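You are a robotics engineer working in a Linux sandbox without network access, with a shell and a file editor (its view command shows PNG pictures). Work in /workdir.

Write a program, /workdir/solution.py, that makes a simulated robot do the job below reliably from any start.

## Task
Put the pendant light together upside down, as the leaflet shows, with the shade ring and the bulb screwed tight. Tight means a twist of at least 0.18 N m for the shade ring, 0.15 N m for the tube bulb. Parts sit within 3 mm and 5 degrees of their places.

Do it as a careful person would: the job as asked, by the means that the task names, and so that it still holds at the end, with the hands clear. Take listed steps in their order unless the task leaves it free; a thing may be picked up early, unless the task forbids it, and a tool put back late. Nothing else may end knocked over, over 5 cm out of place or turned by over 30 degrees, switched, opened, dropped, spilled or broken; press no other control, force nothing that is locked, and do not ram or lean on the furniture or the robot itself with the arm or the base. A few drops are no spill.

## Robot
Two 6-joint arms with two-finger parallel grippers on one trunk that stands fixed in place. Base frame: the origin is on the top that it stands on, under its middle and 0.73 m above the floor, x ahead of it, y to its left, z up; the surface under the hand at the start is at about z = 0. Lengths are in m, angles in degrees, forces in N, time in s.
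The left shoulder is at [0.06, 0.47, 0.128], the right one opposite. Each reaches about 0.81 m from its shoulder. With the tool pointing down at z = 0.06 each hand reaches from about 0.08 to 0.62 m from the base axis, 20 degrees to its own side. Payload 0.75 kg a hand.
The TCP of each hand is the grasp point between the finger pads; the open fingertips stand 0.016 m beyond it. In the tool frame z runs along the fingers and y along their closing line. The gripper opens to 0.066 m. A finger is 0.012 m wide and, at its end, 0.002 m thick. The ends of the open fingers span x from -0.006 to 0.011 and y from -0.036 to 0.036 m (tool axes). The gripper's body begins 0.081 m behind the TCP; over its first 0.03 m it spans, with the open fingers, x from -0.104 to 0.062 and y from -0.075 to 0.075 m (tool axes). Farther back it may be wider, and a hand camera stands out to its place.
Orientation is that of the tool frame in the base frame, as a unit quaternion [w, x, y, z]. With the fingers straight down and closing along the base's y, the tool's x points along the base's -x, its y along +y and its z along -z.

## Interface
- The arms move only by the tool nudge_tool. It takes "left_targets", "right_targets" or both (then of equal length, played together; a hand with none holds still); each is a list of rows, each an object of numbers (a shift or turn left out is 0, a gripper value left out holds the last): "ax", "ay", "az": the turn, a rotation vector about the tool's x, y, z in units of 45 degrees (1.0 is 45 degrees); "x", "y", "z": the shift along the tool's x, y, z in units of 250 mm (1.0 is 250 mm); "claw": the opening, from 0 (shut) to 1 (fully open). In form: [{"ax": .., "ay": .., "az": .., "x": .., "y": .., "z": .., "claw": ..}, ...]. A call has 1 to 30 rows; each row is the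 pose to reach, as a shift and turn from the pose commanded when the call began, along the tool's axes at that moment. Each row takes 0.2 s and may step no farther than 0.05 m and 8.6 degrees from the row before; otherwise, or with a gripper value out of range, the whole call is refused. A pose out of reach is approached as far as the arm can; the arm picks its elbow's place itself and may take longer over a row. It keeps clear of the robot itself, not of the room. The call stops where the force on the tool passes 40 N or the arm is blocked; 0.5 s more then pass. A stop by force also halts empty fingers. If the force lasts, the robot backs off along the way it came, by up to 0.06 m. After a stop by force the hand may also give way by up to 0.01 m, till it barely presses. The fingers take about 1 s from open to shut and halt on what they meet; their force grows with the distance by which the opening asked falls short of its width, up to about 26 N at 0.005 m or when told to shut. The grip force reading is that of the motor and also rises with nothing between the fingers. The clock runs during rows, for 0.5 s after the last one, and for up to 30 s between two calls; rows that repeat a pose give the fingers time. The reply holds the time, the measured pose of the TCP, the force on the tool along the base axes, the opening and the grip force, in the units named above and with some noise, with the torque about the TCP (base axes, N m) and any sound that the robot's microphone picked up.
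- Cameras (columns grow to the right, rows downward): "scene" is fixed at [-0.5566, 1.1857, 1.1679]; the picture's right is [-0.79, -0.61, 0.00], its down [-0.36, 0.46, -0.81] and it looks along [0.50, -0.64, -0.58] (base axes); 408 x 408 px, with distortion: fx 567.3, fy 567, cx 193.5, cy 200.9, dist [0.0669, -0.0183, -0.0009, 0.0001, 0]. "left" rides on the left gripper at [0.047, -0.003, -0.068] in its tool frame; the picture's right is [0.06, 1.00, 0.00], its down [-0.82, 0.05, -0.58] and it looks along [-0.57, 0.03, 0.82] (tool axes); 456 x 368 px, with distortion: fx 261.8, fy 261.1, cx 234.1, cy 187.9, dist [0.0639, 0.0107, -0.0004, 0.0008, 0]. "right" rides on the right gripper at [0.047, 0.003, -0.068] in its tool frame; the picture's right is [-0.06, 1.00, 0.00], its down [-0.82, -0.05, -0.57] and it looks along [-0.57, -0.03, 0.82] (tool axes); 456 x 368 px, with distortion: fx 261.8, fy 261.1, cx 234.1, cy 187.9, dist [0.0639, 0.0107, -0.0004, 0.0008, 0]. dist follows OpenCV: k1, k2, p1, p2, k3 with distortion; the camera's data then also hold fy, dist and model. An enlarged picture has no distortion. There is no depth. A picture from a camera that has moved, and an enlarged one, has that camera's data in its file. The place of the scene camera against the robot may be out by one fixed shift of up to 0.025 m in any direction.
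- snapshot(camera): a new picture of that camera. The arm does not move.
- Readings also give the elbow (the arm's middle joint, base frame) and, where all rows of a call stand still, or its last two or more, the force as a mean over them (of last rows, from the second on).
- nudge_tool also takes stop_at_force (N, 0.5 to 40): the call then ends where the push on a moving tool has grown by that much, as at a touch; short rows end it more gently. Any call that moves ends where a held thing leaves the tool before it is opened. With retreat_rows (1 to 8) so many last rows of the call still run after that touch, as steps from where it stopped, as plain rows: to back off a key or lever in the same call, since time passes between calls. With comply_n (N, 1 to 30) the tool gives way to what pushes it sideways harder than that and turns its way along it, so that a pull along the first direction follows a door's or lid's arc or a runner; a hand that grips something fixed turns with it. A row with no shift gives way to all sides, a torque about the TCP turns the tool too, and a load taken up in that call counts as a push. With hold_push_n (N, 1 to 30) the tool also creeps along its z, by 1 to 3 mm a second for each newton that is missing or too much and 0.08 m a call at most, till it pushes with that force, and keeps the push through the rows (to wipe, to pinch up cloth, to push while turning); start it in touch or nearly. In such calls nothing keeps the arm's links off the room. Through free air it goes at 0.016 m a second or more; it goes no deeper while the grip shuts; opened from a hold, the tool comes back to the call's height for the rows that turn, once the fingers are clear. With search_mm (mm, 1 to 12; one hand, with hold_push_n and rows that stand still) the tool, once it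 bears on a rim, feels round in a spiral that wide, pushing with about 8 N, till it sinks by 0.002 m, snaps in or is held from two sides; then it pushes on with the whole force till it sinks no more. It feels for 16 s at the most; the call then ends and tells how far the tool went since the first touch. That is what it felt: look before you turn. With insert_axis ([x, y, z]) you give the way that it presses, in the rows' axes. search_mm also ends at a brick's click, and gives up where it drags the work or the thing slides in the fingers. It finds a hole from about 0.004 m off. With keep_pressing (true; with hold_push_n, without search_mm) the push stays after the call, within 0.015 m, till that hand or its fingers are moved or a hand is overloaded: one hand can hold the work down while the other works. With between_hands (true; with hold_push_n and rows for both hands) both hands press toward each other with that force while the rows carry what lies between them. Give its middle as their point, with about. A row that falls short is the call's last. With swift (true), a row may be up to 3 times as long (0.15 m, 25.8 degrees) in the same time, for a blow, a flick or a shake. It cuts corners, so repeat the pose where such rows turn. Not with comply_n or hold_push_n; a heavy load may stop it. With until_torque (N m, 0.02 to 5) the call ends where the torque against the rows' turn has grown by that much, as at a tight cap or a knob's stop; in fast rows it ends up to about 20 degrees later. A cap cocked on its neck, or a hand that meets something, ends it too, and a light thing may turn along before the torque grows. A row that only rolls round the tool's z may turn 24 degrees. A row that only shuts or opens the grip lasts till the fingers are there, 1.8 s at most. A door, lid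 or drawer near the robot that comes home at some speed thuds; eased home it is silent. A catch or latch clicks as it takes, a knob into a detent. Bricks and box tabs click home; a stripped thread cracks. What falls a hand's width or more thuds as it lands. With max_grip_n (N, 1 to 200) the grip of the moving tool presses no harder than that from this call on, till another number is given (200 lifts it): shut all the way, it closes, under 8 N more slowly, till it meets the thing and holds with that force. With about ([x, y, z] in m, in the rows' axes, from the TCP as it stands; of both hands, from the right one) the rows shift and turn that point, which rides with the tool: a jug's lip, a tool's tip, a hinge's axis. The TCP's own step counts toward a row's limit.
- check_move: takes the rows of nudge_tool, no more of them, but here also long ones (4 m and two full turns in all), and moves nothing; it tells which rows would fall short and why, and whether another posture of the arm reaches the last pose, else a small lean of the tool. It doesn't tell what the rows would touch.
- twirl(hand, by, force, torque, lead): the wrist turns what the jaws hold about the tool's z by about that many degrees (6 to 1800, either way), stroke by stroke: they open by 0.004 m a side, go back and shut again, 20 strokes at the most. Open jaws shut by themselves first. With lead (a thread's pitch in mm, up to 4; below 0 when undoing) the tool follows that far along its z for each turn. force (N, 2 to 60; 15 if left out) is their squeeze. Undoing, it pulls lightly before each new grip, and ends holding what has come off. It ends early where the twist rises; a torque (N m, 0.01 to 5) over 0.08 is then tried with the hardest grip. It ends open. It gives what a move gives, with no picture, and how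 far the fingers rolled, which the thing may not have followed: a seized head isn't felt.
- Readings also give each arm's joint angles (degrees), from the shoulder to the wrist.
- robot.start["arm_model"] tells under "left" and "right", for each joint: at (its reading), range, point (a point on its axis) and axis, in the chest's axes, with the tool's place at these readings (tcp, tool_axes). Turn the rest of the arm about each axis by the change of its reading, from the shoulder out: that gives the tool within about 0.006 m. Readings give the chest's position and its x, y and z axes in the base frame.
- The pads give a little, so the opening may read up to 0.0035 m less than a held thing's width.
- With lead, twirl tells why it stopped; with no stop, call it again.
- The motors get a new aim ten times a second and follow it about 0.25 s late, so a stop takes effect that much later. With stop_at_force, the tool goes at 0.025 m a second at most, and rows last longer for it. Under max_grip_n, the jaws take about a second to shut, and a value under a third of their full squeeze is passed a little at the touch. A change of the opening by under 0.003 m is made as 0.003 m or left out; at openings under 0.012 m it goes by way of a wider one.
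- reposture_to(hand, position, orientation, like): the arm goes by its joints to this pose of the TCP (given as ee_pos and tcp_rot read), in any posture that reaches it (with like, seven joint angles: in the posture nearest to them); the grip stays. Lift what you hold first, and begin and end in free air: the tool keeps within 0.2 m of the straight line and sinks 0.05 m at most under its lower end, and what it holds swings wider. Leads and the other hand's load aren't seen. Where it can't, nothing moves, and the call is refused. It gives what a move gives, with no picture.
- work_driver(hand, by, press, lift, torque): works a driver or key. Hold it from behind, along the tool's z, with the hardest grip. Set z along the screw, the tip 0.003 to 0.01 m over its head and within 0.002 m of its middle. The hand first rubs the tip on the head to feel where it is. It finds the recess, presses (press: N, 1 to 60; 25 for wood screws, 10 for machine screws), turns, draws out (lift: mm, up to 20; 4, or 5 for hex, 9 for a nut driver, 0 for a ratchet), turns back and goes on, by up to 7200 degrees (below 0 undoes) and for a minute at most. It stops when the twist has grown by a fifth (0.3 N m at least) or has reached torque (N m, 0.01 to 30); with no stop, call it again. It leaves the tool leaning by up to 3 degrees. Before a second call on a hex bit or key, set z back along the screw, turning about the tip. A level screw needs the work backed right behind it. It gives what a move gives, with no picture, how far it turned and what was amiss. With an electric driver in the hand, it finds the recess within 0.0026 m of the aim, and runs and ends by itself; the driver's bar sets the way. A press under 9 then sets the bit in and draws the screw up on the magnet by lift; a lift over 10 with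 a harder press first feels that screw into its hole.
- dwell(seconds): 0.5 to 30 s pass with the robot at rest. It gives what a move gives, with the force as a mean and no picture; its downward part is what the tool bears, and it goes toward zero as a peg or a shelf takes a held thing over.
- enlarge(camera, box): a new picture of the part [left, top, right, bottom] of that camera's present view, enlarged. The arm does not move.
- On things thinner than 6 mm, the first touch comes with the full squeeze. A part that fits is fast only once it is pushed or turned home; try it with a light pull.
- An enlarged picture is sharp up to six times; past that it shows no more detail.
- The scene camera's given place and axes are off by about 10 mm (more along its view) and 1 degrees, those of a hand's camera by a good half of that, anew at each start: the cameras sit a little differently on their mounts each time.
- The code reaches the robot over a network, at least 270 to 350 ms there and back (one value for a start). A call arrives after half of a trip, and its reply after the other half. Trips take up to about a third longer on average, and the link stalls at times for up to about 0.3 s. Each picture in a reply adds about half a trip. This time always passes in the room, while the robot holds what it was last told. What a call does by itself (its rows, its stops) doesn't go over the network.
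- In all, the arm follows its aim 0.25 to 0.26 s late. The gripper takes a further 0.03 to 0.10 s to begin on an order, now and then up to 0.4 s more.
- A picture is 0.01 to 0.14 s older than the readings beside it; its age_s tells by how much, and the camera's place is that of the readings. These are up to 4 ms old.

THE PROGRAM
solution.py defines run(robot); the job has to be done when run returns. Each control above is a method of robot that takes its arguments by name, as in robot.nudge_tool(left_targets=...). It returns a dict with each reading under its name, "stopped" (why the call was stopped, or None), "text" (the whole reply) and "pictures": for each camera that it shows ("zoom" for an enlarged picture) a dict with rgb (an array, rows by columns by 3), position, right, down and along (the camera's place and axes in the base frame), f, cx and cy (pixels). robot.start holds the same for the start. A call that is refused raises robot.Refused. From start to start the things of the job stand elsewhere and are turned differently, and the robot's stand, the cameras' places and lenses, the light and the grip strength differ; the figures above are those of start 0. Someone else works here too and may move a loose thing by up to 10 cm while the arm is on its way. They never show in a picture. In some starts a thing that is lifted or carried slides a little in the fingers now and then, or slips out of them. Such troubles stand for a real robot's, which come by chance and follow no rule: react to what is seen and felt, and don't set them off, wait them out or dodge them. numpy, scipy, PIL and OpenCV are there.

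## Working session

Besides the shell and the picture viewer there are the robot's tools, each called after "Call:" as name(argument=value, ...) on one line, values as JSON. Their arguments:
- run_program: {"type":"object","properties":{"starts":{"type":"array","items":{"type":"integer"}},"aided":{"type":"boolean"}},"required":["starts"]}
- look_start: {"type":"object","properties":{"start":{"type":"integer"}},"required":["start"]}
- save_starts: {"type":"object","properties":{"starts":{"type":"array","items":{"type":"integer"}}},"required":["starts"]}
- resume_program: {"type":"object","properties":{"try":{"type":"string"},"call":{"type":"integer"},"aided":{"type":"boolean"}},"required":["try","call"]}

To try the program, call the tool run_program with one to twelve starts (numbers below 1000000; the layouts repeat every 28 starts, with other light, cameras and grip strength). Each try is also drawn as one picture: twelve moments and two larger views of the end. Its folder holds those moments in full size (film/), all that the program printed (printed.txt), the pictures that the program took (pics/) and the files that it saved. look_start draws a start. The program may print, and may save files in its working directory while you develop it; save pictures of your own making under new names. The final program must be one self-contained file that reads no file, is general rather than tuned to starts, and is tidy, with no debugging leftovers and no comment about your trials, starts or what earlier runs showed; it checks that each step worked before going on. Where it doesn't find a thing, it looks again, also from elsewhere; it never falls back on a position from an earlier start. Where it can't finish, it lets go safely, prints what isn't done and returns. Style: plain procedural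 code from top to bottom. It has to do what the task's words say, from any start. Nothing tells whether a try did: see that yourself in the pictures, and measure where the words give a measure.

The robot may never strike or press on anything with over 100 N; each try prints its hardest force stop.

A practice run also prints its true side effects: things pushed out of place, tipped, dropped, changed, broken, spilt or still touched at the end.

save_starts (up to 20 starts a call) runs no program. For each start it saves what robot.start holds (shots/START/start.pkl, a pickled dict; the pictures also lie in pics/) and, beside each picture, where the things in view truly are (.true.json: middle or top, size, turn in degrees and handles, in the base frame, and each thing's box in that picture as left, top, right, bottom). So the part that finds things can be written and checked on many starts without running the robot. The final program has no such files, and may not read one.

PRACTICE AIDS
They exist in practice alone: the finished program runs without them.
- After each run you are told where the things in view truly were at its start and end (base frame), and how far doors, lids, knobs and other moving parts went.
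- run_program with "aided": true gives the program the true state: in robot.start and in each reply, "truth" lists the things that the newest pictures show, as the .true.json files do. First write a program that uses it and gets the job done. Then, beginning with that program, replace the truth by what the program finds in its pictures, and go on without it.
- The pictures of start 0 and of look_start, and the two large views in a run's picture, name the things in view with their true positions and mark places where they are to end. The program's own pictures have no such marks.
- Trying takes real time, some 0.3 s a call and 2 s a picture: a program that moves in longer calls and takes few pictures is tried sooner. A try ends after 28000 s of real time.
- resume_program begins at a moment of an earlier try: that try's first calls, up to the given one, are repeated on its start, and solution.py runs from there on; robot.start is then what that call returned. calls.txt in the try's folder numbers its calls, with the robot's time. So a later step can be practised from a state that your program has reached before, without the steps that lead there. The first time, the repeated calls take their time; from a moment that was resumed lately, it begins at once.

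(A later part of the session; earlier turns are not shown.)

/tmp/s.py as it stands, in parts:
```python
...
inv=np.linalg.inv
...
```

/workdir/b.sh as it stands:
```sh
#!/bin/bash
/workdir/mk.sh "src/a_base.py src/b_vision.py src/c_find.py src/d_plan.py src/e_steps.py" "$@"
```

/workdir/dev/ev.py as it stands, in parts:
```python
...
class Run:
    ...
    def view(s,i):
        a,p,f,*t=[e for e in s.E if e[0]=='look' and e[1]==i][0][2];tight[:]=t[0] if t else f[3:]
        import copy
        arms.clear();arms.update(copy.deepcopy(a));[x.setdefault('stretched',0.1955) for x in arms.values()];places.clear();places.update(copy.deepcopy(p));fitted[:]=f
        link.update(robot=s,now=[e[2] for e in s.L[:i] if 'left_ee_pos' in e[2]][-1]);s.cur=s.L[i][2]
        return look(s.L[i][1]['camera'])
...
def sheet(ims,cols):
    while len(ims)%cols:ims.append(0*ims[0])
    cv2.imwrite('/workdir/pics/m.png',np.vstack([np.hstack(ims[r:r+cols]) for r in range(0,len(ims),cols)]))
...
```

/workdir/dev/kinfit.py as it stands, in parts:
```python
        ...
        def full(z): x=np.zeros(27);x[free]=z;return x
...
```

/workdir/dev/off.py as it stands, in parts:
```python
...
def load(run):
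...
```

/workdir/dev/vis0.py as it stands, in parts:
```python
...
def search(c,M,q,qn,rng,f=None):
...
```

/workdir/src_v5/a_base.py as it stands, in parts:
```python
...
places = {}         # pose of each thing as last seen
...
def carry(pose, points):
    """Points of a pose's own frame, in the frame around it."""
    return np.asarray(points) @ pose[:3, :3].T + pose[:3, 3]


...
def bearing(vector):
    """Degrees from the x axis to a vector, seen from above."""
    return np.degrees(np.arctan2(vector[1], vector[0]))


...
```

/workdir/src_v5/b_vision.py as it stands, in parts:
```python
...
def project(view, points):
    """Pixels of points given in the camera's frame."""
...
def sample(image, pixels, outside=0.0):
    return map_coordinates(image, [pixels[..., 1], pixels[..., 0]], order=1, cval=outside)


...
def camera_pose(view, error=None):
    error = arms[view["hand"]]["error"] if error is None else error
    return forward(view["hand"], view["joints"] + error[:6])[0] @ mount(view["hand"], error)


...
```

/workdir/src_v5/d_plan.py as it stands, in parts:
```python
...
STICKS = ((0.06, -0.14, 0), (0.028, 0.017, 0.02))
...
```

Call:
run_program(starts=[112,113,114,115,116,117,118,119,120,121,122,123], aided=false)

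```text
start 112: the program ran to its end; ended at 725 s after 377 calls; force stops 0; side effects: none; picture: runs/041_start112/film.png
truly, at the start (base frame, m): brass collar middle [0.272, -0.264, 0.018], turned 95.0 degrees; enamel shade middle [0.287, 0.24, 0.034], turned 14.0 degrees; fibre washer middle [0.325, -0.15, 0.022], turned -90.0 degrees; shade ring middle [0.414, -0.275, 0.019], turned 67.0 degrees; tube bulb middle [0.408, -0.18, 0.034], turned 105.0 degrees; pendant body middle [0.265, -0.01, 0.077], turned -90.0 degrees; light kit board middle [0.265, -0.01, 0.017], turned -90.0 degrees; leaflet middle [0.518, 0.37, 0.133], turned -90.0 degrees
truly, at the end (base frame, m): brass collar middle [0.265, -0.011, 0.118], turned -1.0 degrees; enamel shade middle [0.266, -0.01, 0.145], turned -9.0 degrees; fibre washer middle [0.265, -0.01, 0.129], turned -135.0 degrees; shade ring middle [0.265, -0.01, 0.138], turned -163.0 degrees; tube bulb middle [0.265, -0.01, 0.176], turned 145.0 degrees; leaflet middle [0.518, 0.37, 0.133], turned -90.0 degrees
The pendant light is together.

start 113: the program ran to its end; ended at 728 s after 366 calls; force stops 0; side effects: none; picture: runs/041_start113/film.png
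truly, at the start (base frame, m): brass collar middle [0.332, 0.105, 0.018], turned -171.0 degrees; enamel shade middle [0.3, 0.28, 0.034], turned 66.0 degrees; fibre washer middle [0.375, -0.15, 0.022], turned -90.0 degrees; shade ring middle [0.281, -0.312, 0.019], turned -34.0 degrees; tube bulb middle [0.444, -0.3, 0.033], turned -31.0 degrees; pendant body middle [0.315, -0.01, 0.077], turned -90.0 degrees; light kit board middle [0.315, -0.01, 0.017], turned -90.0 degrees; leaflet middle [0.568, 0.37, 0.133], turned -90.0 degrees
truly, at the end (base frame, m): enamel shade middle [0.316, -0.01, 0.145], turned 72.0 degrees; fibre washer middle [0.316, -0.01, 0.129], turned 142.0 degrees; shade ring middle [0.315, -0.01, 0.138], turned -131.0 degrees; tube bulb middle [0.315, -0.01, 0.176], turned 168.0 degrees; leaflet middle [0.568, 0.37, 0.133], turned -90.0 degrees
The pendant light is together.

start 114: the program ran to its end; ended at 774 s after 397 calls; force stops 0; side effects: none; picture: runs/041_start114/film.png
truly, at the start (base frame, m): brass collar middle [0.189, -0.159, 0.018], turned -102.0 degrees; enamel shade middle [0.292, 0.27, 0.034], turned -109.0 degrees; fibre washer middle [0.375, -0.15, 0.022], turned -90.0 degrees; shade ring middle [0.297, -0.285, 0.019], turned -103.0 degrees; tube bulb middle [0.178, -0.066, 0.034], turned 136.0 degrees; pendant body middle [0.315, -0.01, 0.077], turned -90.0 degrees; light kit board middle [0.315, -0.01, 0.017], turned -90.0 degrees
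truly, at the end (base frame, m): enamel shade middle [0.314, -0.01, 0.145], turned -125.0 degrees; fibre washer middle [0.315, -0.011, 0.129], turned -137.0 degrees; shade ring middle [0.315, -0.01, 0.138], turned -178.0 degrees; tube bulb middle [0.315, -0.01, 0.176], turned 125.0 degrees; leaflet middle [0.568, 0.37, 0.133], turned -90.0 degrees
Trouble: the collar has slipped out of the fingers.
Trouble: the collar has slipped out of the fingers.
The pendant light is together.

start 115: the program ran to its end; ended at 723 s after 370 calls; force stops 0; side effects: none; picture: runs/041_start115/film.png
truly, at the start (base frame, m): brass collar middle [0.15, -0.01, 0.018], turned -70.0 degrees; enamel shade middle [0.26, 0.34, 0.034], turned -26.0 degrees; fibre washer middle [0.325, -0.1, 0.022], turned -90.0 degrees; shade ring middle [0.122, -0.145, 0.019], turned 126.0 degrees; tube bulb middle [0.215, -0.228, 0.034], turned 118.0 degrees; pendant body middle [0.265, 0.04, 0.077], turned -90.0 degrees; light kit board middle [0.265, 0.04, 0.017], turned -90.0 degrees; leaflet middle [0.518, 0.42, 0.133], turned -90.0 degrees
truly, at the end (base frame, m): enamel shade middle [0.265, 0.042, 0.145], turned -61.0 degrees; fibre washer middle [0.265, 0.04, 0.129], turned -135.0 degrees; shade ring middle [0.265, 0.04, 0.138], turned 42.0 degrees; tube bulb middle [0.265, 0.04, 0.176], turned 147.0 degrees; leaflet middle [0.518, 0.42, 0.133], turned -90.0 degrees
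The pendant light is together.

start 116: the program ran to its end; ended at 814 s after 437 calls; force stops 0; side effects: none; picture: runs/041_start116/film.png
truly, at the start (base frame, m): brass collar middle [0.248, 0.157, 0.018], turned -1.0 degrees; enamel shade middle [0.341, 0.329, 0.034], turned -170.0 degrees; fibre washer middle [0.375, -0.1, 0.022], turned -90.0 degrees; shade ring middle [0.184, 0.057, 0.019], turned -83.0 degrees; tube bulb middle [0.172, -0.17, 0.033], turned 44.0 degrees; pendant body middle [0.315, 0.04, 0.077], turned -90.0 degrees; light kit board middle [0.315, 0.04, 0.017], turned -90.0 degrees; leaflet middle [0.568, 0.42, 0.133], turned -90.0 degrees
truly, at the end (base frame, m): enamel shade middle [0.315, 0.041, 0.145], turned 148.0 degrees; fibre washer middle [0.315, 0.04, 0.129], turned -177.0 degrees; shade ring middle [0.315, 0.04, 0.138], turned -137.0 degrees; tube bulb middle [0.315, 0.04, 0.176], turned -131.0 degrees; leaflet middle [0.568, 0.42, 0.133], turned -90.0 degrees
Trouble: the shade is no longer there.
The pendant light is together.

start 117: the program ran to its end; ended at 761 s after 366 calls; force stops 0; side effects: none; picture: runs/041_start117/film.png
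truly, at the start (base frame, m): brass collar middle [0.45, -0.263, 0.016], turned 158.0 degrees; enamel shade middle [0.267, 0.27, 0.034], turned -22.0 degrees; fibre washer middle [0.375, -0.1, 0.022], turned -90.0 degrees; shade ring middle [0.319, -0.182, 0.019], turned -33.0 degrees; tube bulb middle [0.207, 0.015, 0.034], turned 116.0 degrees; pendant body middle [0.315, 0.04, 0.077], turned -90.0 degrees; light kit board middle [0.315, 0.04, 0.017], turned -90.0 degrees; leaflet middle [0.568, 0.42, 0.133], turned -90.0 degrees
truly, at the end (base frame, m): enamel shade middle [0.308, 0.038, 0.145], turned -19.0 degrees; fibre washer middle [0.308, 0.037, 0.129], turned -117.0 degrees; shade ring middle [0.308, 0.037, 0.138], turned -74.0 degrees; tube bulb middle [0.308, 0.037, 0.176], turned 174.0 degrees; leaflet middle [0.568, 0.42, 0.133], turned -90.0 degrees
The pendant light is together.

start 118: the program ran to its end; ended at 796 s after 408 calls; force stops 0; side effects: none; picture: runs/041_start118/film.png
truly, at the start (base frame, m): brass collar middle [0.148, -0.152, 0.018], turned 160.0 degrees; enamel shade middle [0.226, 0.234, 0.034], turned 58.0 degrees; fibre washer middle [0.325, -0.15, 0.022], turned -90.0 degrees; shade ring middle [0.151, -0.051, 0.019], turned -85.0 degrees; tube bulb middle [0.293, -0.344, 0.021], turned -99.0 degrees; pendant body middle [0.265, -0.01, 0.077], turned -90.0 degrees; light kit board middle [0.265, -0.01, 0.017], turned -90.0 degrees; leaflet middle [0.518, 0.37, 0.133], turned -90.0 degrees
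truly, at the end (base frame, m): enamel shade middle [0.266, -0.009, 0.145], turned 49.0 degrees; fibre washer middle [0.266, -0.01, 0.129], turned -6.0 degrees; shade ring middle [0.265, -0.01, 0.138], turned 140.0 degrees; tube bulb middle [0.265, -0.01, 0.176], turned -34.0 degrees; leaflet middle [0.518, 0.37, 0.133], turned -90.0 degrees
Trouble: the collar is no longer there.
Trouble: the washer has slipped out of the fingers.
The pendant light is together.

start 119: the program ran to its end; ended at 750 s after 374 calls; force stops 0; side effects: none; picture: runs/041_start119/film.png
truly, at the start (base frame, m): brass collar middle [0.31, -0.314, 0.018], turned -173.0 degrees; enamel shade middle [0.198, 0.236, 0.034], turned 115.0 degrees; fibre washer middle [0.325, -0.15, 0.022], turned -90.0 degrees; shade ring middle [0.214, -0.143, 0.019], turned -39.0 degrees; tube bulb middle [0.274, -0.225, 0.034], turned -109.0 degrees; pendant body middle [0.265, -0.01, 0.077], turned -90.0 degrees; light kit board middle [0.265, -0.01, 0.017], turned -90.0 degrees; leaflet middle [0.518, 0.37, 0.133], turned -90.0 degrees
truly, at the end (base frame, m): enamel shade middle [0.264, -0.011, 0.145], turned 103.0 degrees; fibre washer middle [0.265, -0.011, 0.129], turned 95.0 degrees; shade ring middle [0.265, -0.01, 0.138], turned -71.0 degrees; tube bulb middle [0.265, -0.01, 0.176], turned -86.0 degrees; leaflet middle [0.518, 0.37, 0.133], turned -90.0 degrees
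The pendant light is together.

start 120: the program ran to its end; ended at 737 s after 384 calls; force stops 0; side effects: none; picture: runs/041_start120/film.png
truly, at the start (base frame, m): brass collar middle [0.214, 0.092, 0.018], turned -91.0 degrees; enamel shade middle [0.328, 0.274, 0.034], turned 74.0 degrees; fibre washer middle [0.375, -0.15, 0.022], turned -90.0 degrees; shade ring middle [0.176, -0.116, 0.019], turned -56.0 degrees; tube bulb middle [0.171, -0.225, 0.034], turned -108.0 degrees; pendant body middle [0.315, -0.01, 0.077], turned -90.0 degrees; light kit board middle [0.315, -0.01, 0.017], turned -90.0 degrees; leaflet middle [0.568, 0.37, 0.133], turned -90.0 degrees
truly, at the end (base frame, m): brass collar middle [0.314, -0.011, 0.118], turned -87.0 degrees; enamel shade middle [0.314, -0.01, 0.145], turned 69.0 degrees; fibre washer middle [0.315, -0.011, 0.129], turned 104.0 degrees; shade ring middle [0.314, -0.011, 0.138], turned 170.0 degrees; tube bulb middle [0.314, -0.011, 0.176], turned -60.0 degrees; leaflet middle [0.568, 0.37, 0.133], turned -90.0 degrees
Trouble: the bulb is no longer there.
The pendant light is together.

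start 121: the program ran to its end; ended at 727 s after 348 calls; force stops 0; side effects: none; picture: runs/041_start121/film.png
truly, at the start (base frame, m): brass collar middle [0.461, -0.145, 0.018], turned -162.0 degrees; enamel shade middle [0.245, 0.207, 0.034], turned -147.0 degrees; fibre washer middle [0.375, -0.15, 0.022], turned -90.0 degrees; shade ring middle [0.21, -0.236, 0.019], turned 141.0 degrees; tube bulb middle [0.377, -0.423, 0.022], turned 130.0 degrees; leaflet middle [0.568, 0.37, 0.133], turned -90.0 degrees; pendant body middle [0.315, -0.01, 0.077], turned -90.0 degrees; light kit board middle [0.315, -0.01, 0.017], turned -90.0 degrees
truly, at the end (base frame, m): enamel shade middle [0.315, -0.009, 0.145], turned -160.0 degrees; shade ring middle [0.315, -0.01, 0.138], turned 42.0 degrees; tube bulb middle [0.315, -0.01, 0.176], turned -93.0 degrees; leaflet middle [0.568, 0.37, 0.133], turned -90.0 degrees
Trouble: the washer has slipped out of the fingers.
Trouble: the ring is no longer there.
The pendant light is together.

start 122: the program ran to its end; ended at 740 s after 371 calls; force stops 0; side effects: none; picture: runs/041_start122/film.png
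truly, at the start (base frame, m): brass collar middle [0.129, -0.192, 0.018], turned -86.0 degrees; enamel shade middle [0.273, 0.337, 0.034], turned -45.0 degrees; fibre washer middle [0.325, -0.1, 0.022], turned -90.0 degrees; shade ring middle [0.247, -0.204, 0.019], turned -66.0 degrees; tube bulb middle [0.129, -0.043, 0.034], turned 70.0 degrees; pendant body middle [0.265, 0.04, 0.077], turned -90.0 degrees; light kit board middle [0.265, 0.04, 0.017], turned -90.0 degrees; leaflet middle [0.518, 0.42, 0.133], turned -90.0 degrees
truly, at the end (base frame, m): enamel shade middle [0.265, 0.041, 0.145], turned -107.0 degrees; fibre washer middle [0.265, 0.041, 0.129], turned 124.0 degrees; shade ring middle [0.265, 0.04, 0.138], turned -141.0 degrees; tube bulb middle [0.265, 0.04, 0.176], turned -90.0 degrees; leaflet middle [0.518, 0.42, 0.133], turned -90.0 degrees
The pendant light is together.

start 123: the program ran to its end; ended at 690 s after 364 calls; force stops 0; side effects: none; picture: runs/041_start123/film.png
truly, at the start (base frame, m): brass collar middle [0.132, -0.243, 0.018], turned -16.0 degrees; enamel shade middle [0.261, 0.251, 0.034], turned -109.0 degrees; fibre washer middle [0.325, -0.15, 0.022], turned -90.0 degrees; shade ring middle [0.407, -0.246, 0.019], turned -57.0 degrees; tube bulb middle [0.398, -0.165, 0.034], turned -121.0 degrees; leaflet middle [0.518, 0.37, 0.133], turned -90.0 degrees; orange-banded battery pack middle [0.7, 0.73, 0.193], turned -82.0 degrees; pendant body middle [0.265, -0.01, 0.077], turned -90.0 degrees; light kit board middle [0.265, -0.01, 0.017], turned -90.0 degrees
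truly, at the end (base frame, m): brass collar middle [0.265, -0.011, 0.118], turned -146.0 degrees; enamel shade middle [0.265, -0.01, 0.145], turned -132.0 degrees; fibre washer middle [0.265, -0.01, 0.129], turned -135.0 degrees; shade ring middle [0.265, -0.01, 0.138], turned 96.0 degrees; tube bulb middle [0.265, -0.01, 0.176], turned 152.0 degrees; leaflet middle [0.518, 0.37, 0.133], turned -90.0 degrees
The pendant light is together.
```

View /workdir/runs/041_start117/film.png

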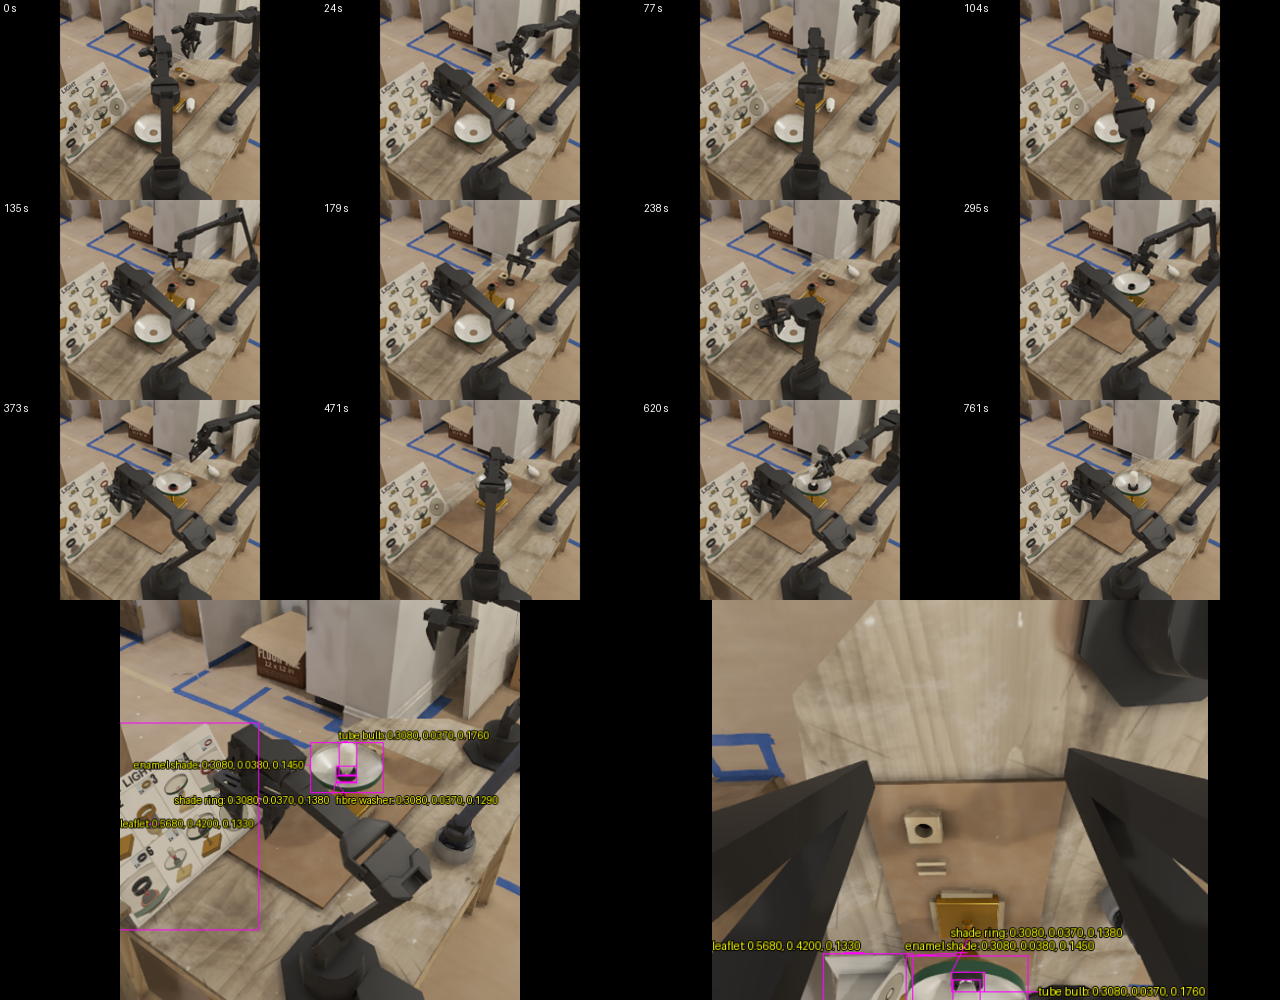

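```bash
cd /workdir && python3 - <<'EOF'
import cv2,glob,numpy as np
ims=[]
for r in ('041_start121','039_start101'):
    F=sorted(glob.glob(f'runs/{r}/pics/*.png'))
    for f in (F[-11],F[-10],F[-1]):
        im=cv2.imread(f);cv2.putText(im,r[-3:]+' '+f.split('/')[-1][:-4],(2,14),0,.5,(0,255,255),1);ims.append(im)
cv2.imwrite('pics/m.png',np.vstack([np.hstack(ims[:3]),np.hstack(ims[3:])]))
EOF
```

```text
(no output)
```

View /workdir/pics/m.png

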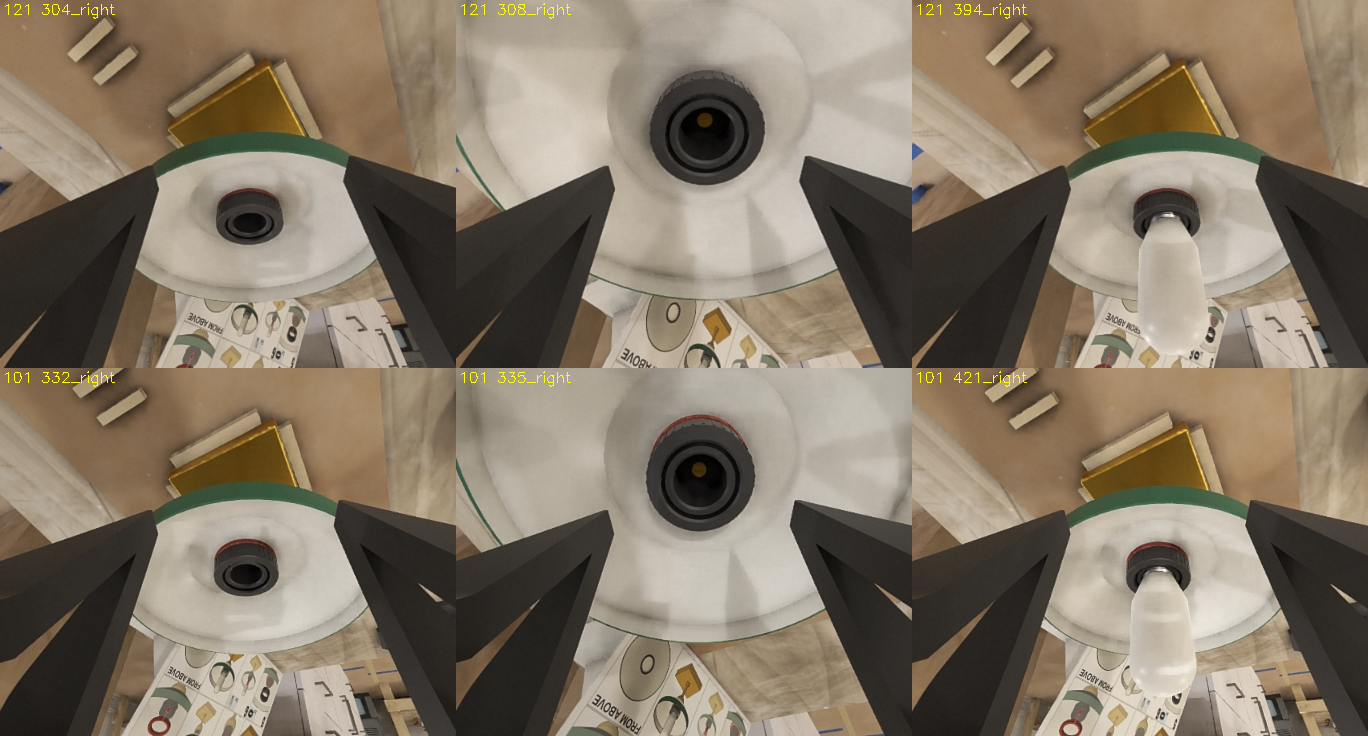

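```bash
cd /workdir && cat > dev/t32.py <<'EOF'
import pickle,glob,os,sys,numpy as np
for d in sorted(glob.glob('/workdir/runs/'+sys.argv[1])):
    if not os.path.exists(d+'/log.pkl'):continue
    L=pickle.load(open(d+'/log.pkl','rb'))
    seq=[]
    for i,e in enumerate(L):
        for t in e[2].get('truth',[]):
            if t['name']=='light kit board':
                k=np.r_[t['centre'][:2],t['yaw']/1000]
                if not seq or np.linalg.norm(k-seq[-1][1])>0.0009:seq.append((i,k))
    if len(seq)>1:print(os.path.basename(d),[(i,[round(float(x)*1000) for x in p]) for i,p in seq])
EOF
python3 dev/t32.py '0[23]*_start*' | cut -c1-250; cp solution.py final_candidate.py; ./b.sh
```

```text
025_start12 [(0, [315, 40, -90]), (319, [315, 39, -90]), (332, [314, 39, -90]), (375, [314, 38, -90])]
028_start13 [(0, [315, 40, -90]), (366, [311, 38, -91])]
028_start14 [(0, [265, -10, -90]), (180, [262, -11, -91])]
028_start9 [(0, [315, -10, -90]), (644, [315, -9, -90]), (664, [315, -10, -90]), (665, [315, -9, -90]), (672, [315, -10, -90]), (682, [315, -9, -90])]
029_start22 [(0, [265, -10, -90]), (152, [264, -10, -90]), (168, [261, -12, -91])]
029_start23 [(0, [215, 40, -90]), (131, [214, 39, -90]), (326, [214, 40, -90])]
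029_start26 [(0, [315, 40, -90]), (172, [310, 38, -91])]
029_start27 [(0, [315, 40, -90]), (153, [309, 37, -91]), (154, [305, 35, -92])]
032_start46 [(0, [315, -10, -90]), (2046, [315, -9, -90]), (2189, [315, -10, -90])]
034_start46 [(0, [315, -10, -90]), (902, [315, -9, -90]), (903, [315, -10, -90]), (904, [315, -9, -90]), (928, [315, -10, -90]), (935, [315, -9, -90])]
037_start67 [(0, [265, -10, -90]), (172, [265, -11, -90])]
```

Call:
run_program(starts=[117], aided=true)

```text
start 117: the program ran to its end; ended at 790 s after 392 calls; force stops 0; side effects: none; picture: runs/042_start117/film.png
truly, at the start (base frame, m): brass collar middle [0.45, -0.263, 0.016], turned 158.0 degrees; enamel shade middle [0.267, 0.27, 0.034], turned -22.0 degrees; fibre washer middle [0.375, -0.1, 0.022], turned -90.0 degrees; shade ring middle [0.319, -0.182, 0.019], turned -33.0 degrees; tube bulb middle [0.207, 0.015, 0.034], turned 116.0 degrees; pendant body middle [0.315, 0.04, 0.077], turned -90.0 degrees; light kit board middle [0.315, 0.04, 0.017], turned -90.0 degrees; leaflet middle [0.568, 0.42, 0.133], turned -90.0 degrees
truly, at the end (base frame, m): enamel shade middle [0.315, 0.04, 0.145], turned -63.0 degrees; fibre washer middle [0.314, 0.039, 0.129], turned 155.0 degrees; shade ring middle [0.315, 0.04, 0.138], turned -74.0 degrees; tube bulb middle [0.315, 0.04, 0.176], turned 177.0 degrees; leaflet middle [0.568, 0.42, 0.133], turned -90.0 degrees
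Trouble: the shade is no longer there.
The pendant light is together.
```

```bash
cd /workdir && cp final_candidate.py solution.py && md5sum solution.py && python3 dev/t32.py '042*' ; grep -E "PICK|SEAT|laid|TROUBLE|sought" runs/042_start117/trace.txt | cut -c1-140; ls runs/041_start117/film; ls runs/041_start117/pics | grep png | sed 's/.png//' | tr '\n' ' '; echo; for r in 029_start26 029_start27 028_start14 029_start22; do echo == $r; awk '$1>=140 && $1<=175' runs/$r/trace.txt | grep -E "PICK|STOP|lowered|claw" | cut -c1-130 | head -6; done
```

```text
6e08cdc56d6f1e82261657037d98c367  solution.py
 54  108 sought collar [ 129.8 -304.4   16.7] t22 true [ 135 -303   16] t24
 56  115 PICK right collar True
 99  178 SEAT collar s89 n68 z+0.0 true [  0  -1 118] t0
 99  178 PICK right bulb False
122  224 laid [ -52.3 -389.2   28.2] t83 true [ -52 -400   22] t90
125  234 PICK left shade True
130  241 TROUBLE none RuntimeError: the shade is no longer there ['fit_part', 'transfer', 'pick_up', 'approach', 'look_again']
135  250 sought shade [ 34.1 193.1  33.8] t0 true [ 32 193  34] t0
137  255 PICK left shade True
175  302 SEAT shade s80 n87 z+0.0 true [  0   1 146] t0
179  314 PICK right washer True
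217  375 SEAT washer s96 n96 z+0.0 true [ -1   0 129] t0
225  396 PICK right ring True
255  442 SEAT ring s97 n72 z+8.2 true [  0   0 148] t0
304  594 SEAT ring s97 n72 z+0.1 true [  0   0 138] t0
311  607 PICK right bulb True
349  666 SEAT bulb s85 n134 z+10.4 true [  0   0 187] t0
390  785 SEAT bulb s86 n126 z-1.5 true [  0   0 176] t0
00_0s.png
01_24s.png
02_77s.png
03_104s.png
04_135s.png
05_179s.png
06_238s.png
07_295s.png
08_373s.png
09_471s.png
10_620s.png
11_761s.png
000_left 000_right 000_scene 005_right 007_right 010_right 012_right 015_right 017_right 020_right 022_right 025_left 027_left 029_left 033_left 035_left 038_left 040_left 043_left 046_left 048_left 051_left 053_left 057_right 061_left 064_left 066_left 070_right 073_right 077_right 079_right 086_right 092_right 095_right 106_right 112_right 116_right 118_right 125_right 130_right 140_left 143_left 145_left 153_left 157_left 164_left 174_left 178_left 183_right 187_right 190_right 196_right 202_right 204_right 211_right 220_right 225_right 230_left 234_right 238_right 240_right 246_right 251_right 255_right 261_right 267_left 324_left 327_left 331_right 335_right 337_right 343_right 347_right 352_right 361_right 366_left 410_left 
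== 029_start26
144  246   lowered [  0.3  -0.8 174.7] t0 true [  0   0 176] t2 F [3.3, -1.8, 0.0]
153  255   lowered [ -0.9   0.  146.8] t1 true [ -1   1 148] t2 F [2.0, -2.6, 0.1]
155  257   claw left 0.026 w 0.0265 tcp [ 48.5  75.9 174.8] true [ -1   1 146] t0
162  272 PICK right washer True
171  294   claw right 0 w 0.0546 tcp [  60.1 -146.2   30.7] true [  60 -140   22] t0
== 029_start27
144  236 PICK right washer True
152  250   claw right 0 w 0.0543 tcp [  57.7 -148.9   30.4] true [  60 -140   22] t0
165  274   lowered [  0.6   0.3 155.8] t0 true [  1   1 157] t1 F [3.5, 7.2, 2.3]
172  281   lowered [  0.7  -0.3 133.4] t0 true [  0   0 135] t1 F [3.6, 6.2, 1.0]
174  282   claw right 0.066 w 0.0659 tcp [ -5.1  -6.5 142.4] true [  0   1 129] t0
== 028_start14
149  254   lowered [ -0.5   0.4 173.3] t0 true [ -1   1 175] t1 F [-1.1, 0.0, -0.9]
158  263   lowered [ -0.3   0.7 146.8] t0 true [ -1   2 149] t1 F [0.0, -1.7, -0.3]
160  265   claw left 0.026 w 0.0255 tcp [ 45.1  80.2 176.8] true [ -1   1 146] t0
167  280 PICK right washer True
== 029_start22
141  231 PICK right washer True
149  246   claw right 0 w 0.0589 tcp [  64.3 -143.9   31.9] true [  60 -140   22] t0
150  247   claw right 0.066 w 0.066 tcp [  62.3 -145.5   29.8] true [  60 -140   22] t0
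151  248   claw right 0.07200000000000001 w 0.066 tcp [  62.3 -145.5   29.7] true [  60 -140   22] t0
157  265 PICK right washer True
167  286   claw right 0 w 0.054 tcp [  59.2 -145.2   31.7] true [  60 -139   22] t0
```

```bash
cd /workdir && python3 - <<'EOF'
import cv2,glob,numpy as np
F=sorted(glob.glob('runs/041_start117/film/*.png'))
ims=[cv2.imread(f) for f in F];print(ims[0].shape)
g=[cv2.cvtColor(i,cv2.COLOR_BGR2GRAY).astype(np.float32) for i in ims]
out=[]
for k in (1,2,3,4,5,6,7,8):
    d=np.clip(128+4*(g[k]-g[0]),0,255).astype(np.uint8)
    h,w=d.shape
    d=cv2.resize(d[int(h*.28):int(h*.85),int(w*.2):int(w*.9)],(340,277))
    cv2.putText(d,F[k].split('/')[-1],(2,14),0,.5,255,1);out.append(d)
cv2.imwrite('pics/m.png',np.vstack([np.hstack(out[:4]),np.hstack(out[4:])]))
EOF
```

```text
(400, 640, 3)
```

View /workdir/pics/m.png

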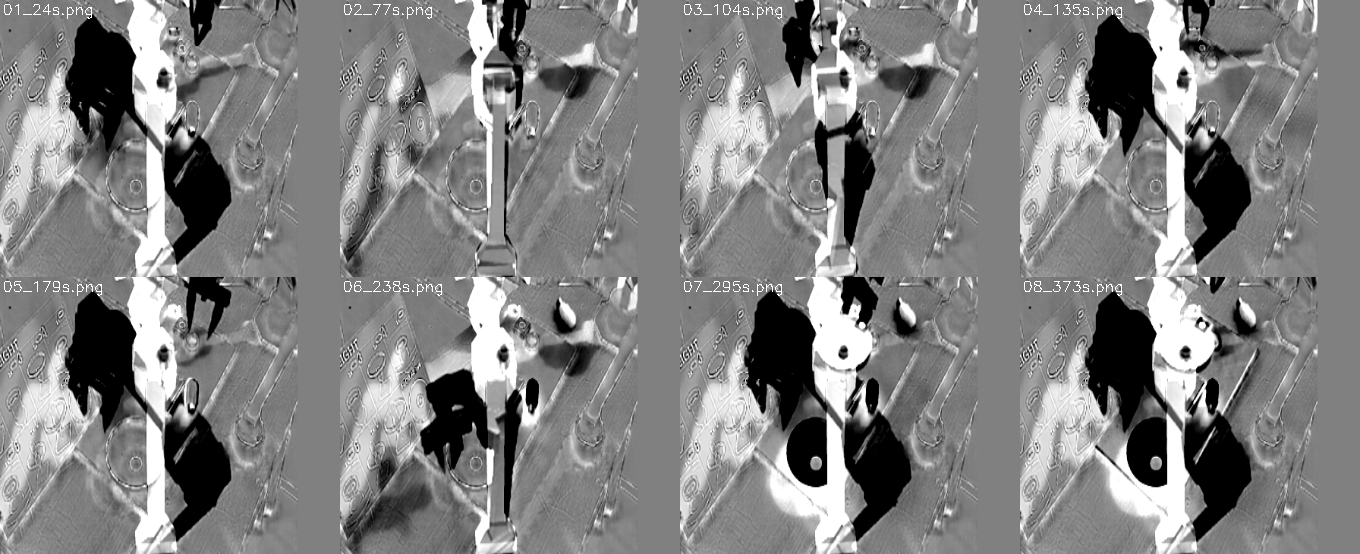

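```bash
cd /workdir && python3 - <<'EOF'
import cv2,glob,numpy as np
ims=[]
for n in ('187_right','190_right','196_right','202_right','204_right','211_right'):
    im=cv2.imread(f'runs/041_start117/pics/{n}.png');cv2.putText(im,n,(2,14),0,.5,(0,255,255),1);ims.append(im)
cv2.imwrite('pics/m.png',np.vstack([np.hstack(ims[:3]),np.hstack(ims[3:])]))
EOF
awk '$2>=285 && $2<=345' runs/041_start117/calls.txt | tr '\n' ';'; echo
cat > dev/t33.py <<'EOF'
exec(open('/workdir/dev/ev.py').read().split("if __name__")[0])
def show(run,a,b):
    R=Run(run);print('==',run)
    for i in range(a,b):
        n,k,r=R.L[i]
        if n=='snapshot':
            t={x['name']:x for x in r['truth']};print(i,'snap',*[(q[:6],t[q]['centre'],t[q]['yaw']) for q in('light kit board','fibre washer') if q in t]);continue
        rows=k.get('right_targets') or k.get('left_targets');h='right' if 'right_targets' in k else 'left'
        t={x['name']:x for x in r.get('truth',[])}
        print(i,len(rows),rows[0].get('claw'),np.array(r[h+'_ee_pos'])*1000,'F',r[h+'_ft_force'],'w',r[h+'_grip_width'],t.get('light kit board',{}).get('centre'))
show('029_start27',145,156);show('029_start26',164,174)
EOF
python3 dev/t33.py
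```

```text
155 288.7 s nudge_tool;156 292.5 s nudge_tool;157 294.8 s nudge_tool;158 295.1 s snapshot;159 297.1 s nudge_tool;160 297.4 s snapshot;161 299.4 s nudge_tool;162 301.1 s nudge_tool;163 302.9 s nudge_tool;164 305.2 s nudge_tool;165 306.9 s nudge_tool;166 307.2 s snapshot;167 309.6 s nudge_tool;168 316.2 s nudge_tool;169 320.0 s nudge_tool;170 321.2 s nudge_tool;171 321.5 s snapshot;172 323.0 s nudge_tool;173 323.3 s snapshot;174 324.6 s nudge_tool;175 325.6 s nudge_tool;176 326.7 s nudge_tool;177 327.7 s nudge_tool;178 328.8 s nudge_tool;179 329.9 s nudge_tool;180 330.2 s snapshot;181 331.4 s nudge_tool;182 332.5 s nudge_tool;183 333.5 s nudge_tool;184 334.6 s nudge_tool;185 335.7 s nudge_tool;186 336.8 s nudge_tool;187 337.8 s nudge_tool;188 338.1 s snapshot;189 339.6 s nudge_tool;190 341.3 s nudge_tool;191 342.3 s nudge_tool;
== 029_start27
145 7 1 [ 374.3 -117.3  199.2] F [4.5, 3.4, 1.3] w 0.0657 [0.315, 0.04, 0.017]
146 7 None [ 367.7 -118.    90.3] F [0.1, 0.5, 1.5] w 0.0657 [0.315, 0.04, 0.017]
147 snap ('light ', [0.315, 0.04, 0.017], -90.0) ('fibre ', [0.375, -0.1, 0.022], -90.0)
148 2 None [ 372.8 -108.3   69.5] F [-2.7, -3.2, -0.2] w 0.0657 [0.315, 0.04, 0.017]
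149 snap ('light ', [0.315, 0.04, 0.017], -90.0) ('fibre ', [0.375, -0.1, 0.022], -90.0)
150 3 None [ 372.2 -104.8   49.7] F [0.3, -0.5, 2.0] w 0.0657 [0.315, 0.04, 0.017]
151 4 None [ 372.3 -105.7   28.6] F [0.5, 0.4, 1.5] w 0.0657 [0.315, 0.04, 0.017]
152 1 0.0 [ 372.8 -106.2   28.1] F [-1.4, -1.3, 4.0] w 0.0543 [0.315, 0.04, 0.017]
153 7 None [ 364.6 -110.9   28.8] F [0.8, -1.8, -19.5] w 0.0536 [0.309, 0.037, 0.017]
154 4 None [ 373.4 -112.3   98.8] F [0.7, 0.5, -2.6] w 0.0515 [0.305, 0.035, 0.017]
155 snap ('light ', [0.305, 0.035, 0.017], -92.0) ('fibre ', [0.376, -0.105, 0.092], -94.0)
== 029_start26
164 15 1 [ 374.8 -117.8  199.3] F [3.0, 2.6, 1.4] w 0.0659 [0.315, 0.04, 0.017]
165 6 None [ 373.4 -118.1   91.2] F [0.6, 0.7, 2.4] w 0.0659 [0.315, 0.04, 0.017]
166 snap ('light ', [0.315, 0.04, 0.017], -90.0) ('fibre ', [0.375, -0.1, 0.022], -90.0)
167 2 None [ 373.7 -114.8   67.6] F [0.5, 0.7, 0.9] w 0.0659 [0.315, 0.04, 0.017]
168 snap ('light ', [0.315, 0.04, 0.017], -90.0) ('fibre ', [0.375, -0.1, 0.022], -90.0)
169 2 None [ 374.3 -110.    50. ] F [0.9, -0.2, 2.1] w 0.0659 [0.315, 0.04, 0.017]
170 4 None [ 374.3 -109.6   29.3] F [0.3, 0.5, 1.9] w 0.0659 [0.315, 0.04, 0.017]
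171 1 0.0 [ 373.6 -109.8   28.6] F [-1.3, -3.1, 1.6] w 0.0546 [0.315, 0.04, 0.017]
172 7 None [ 367.3 -113.1   30.6] F [-0.5, -1.3, -9.8] w 0.0536 [0.31, 0.038, 0.017]
173 4 None [ 373.8 -116.2   98.7] F [1.1, 0.0, -3.1] w 0.0512 [0.31, 0.038, 0.017]
```

View /workdir/pics/m.png

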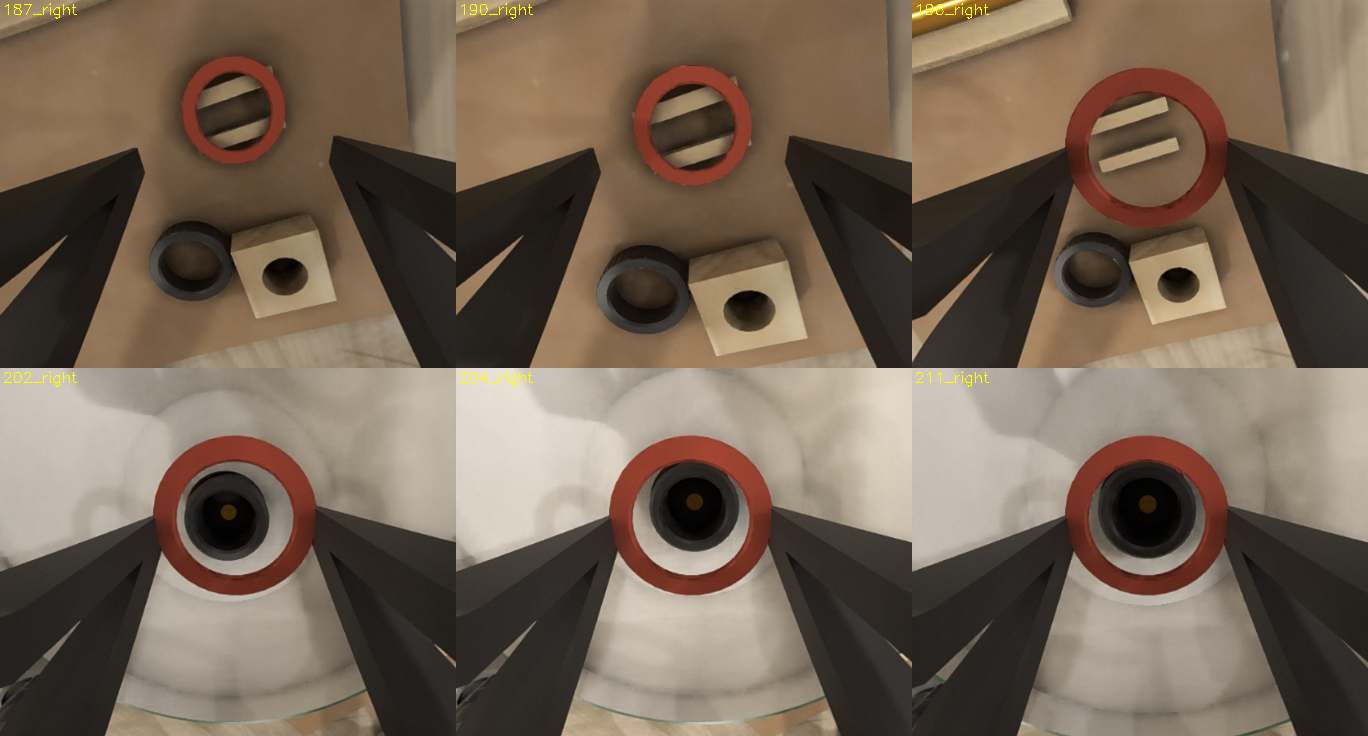

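```bash
cd /workdir && cat > dev/t34.py <<'EOF'
exec(open('/workdir/dev/ev.py').read().split("if __name__")[0])
import os,re
ims=[]
for run in ('042_start117','038_start80','038_start82','037_start70'):
    R=Run(run)
    n=[int(l.split()[0]) for l in open('/workdir/runs/%s/trace.txt'%run) if 'hold washer' in l][0]
    for i in ([k for k in R.looks if k<n][-1],n):
        v=R.view(i)
        xs=np.arange(-0.04,0.04,0.00025);G=np.stack(np.meshgrid(xs,xs,indexing='ij'),-1).reshape(-1,2)
        P=carry(places['body'],np.c_[G+STICKS[0][:2],np.full(len(G),0.02)])
        px=project(v,carry(inv(camera_pose(v)),P))
        im=np.stack([sample(v['rgb'][...,c].astype(float),px).reshape(len(xs),-1) for c in (2,1,0)],-1).astype(np.uint8).copy()
        cv2.rectangle(im,(160-64,160-96),(160+64,160+96),(0,255,0),1);ims.append(im)
sheet(ims,4)
# closing direction against the sticks, and the width held
for d in sorted(glob.glob('/workdir/runs/0[34][2378]_start*')):
    R=Run(os.path.basename(d));out=[]
    for l in open(d+'/trace.txt'):
        m=re.search(r'claw (\w+) 0 w ([\d.]+).*true \[ *(5\d|6\d) +-1[34]\d +22\]',l)
        if m:
            r=R.L[int(l.split()[0])][2];w,x,y,z=r[m[1]+'_tcp_rot'];Y=Rotation.from_quat([x,y,z,w]).as_matrix()[:,1]
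            out.append('%.0f/%s'%(abs((bearing(Y)+90)%180-90),m[2][3:]))
    print(*out,end=' | ')
EOF
python3 dev/t34.py
```

```text
74/51 | 72/512 | 78/512 | 76/512 | 75/512 | 76/511 | 77/513 | 70/513 | 76/512 | 89/528 | 80/511 | 79/51 | 74/512 | 75/512 | 77/511 | 73/511 | 74/512 | 73/511 | 71/512 | 74/513 | 71/513 | 74/511 | 79/513 | 75/511 | 76/51 | 74/512 | 74/512 | 80/515 | 74/513 | 72/514 | 79/512 | 76/511 | 80/515 | 75/511 | 72/512 | 89/527 | 77/512 | 70/51 | 74/511 | 80/512 | 80/512 | 76/511 | 75/51 | 78/511 | 74/51 | 
```

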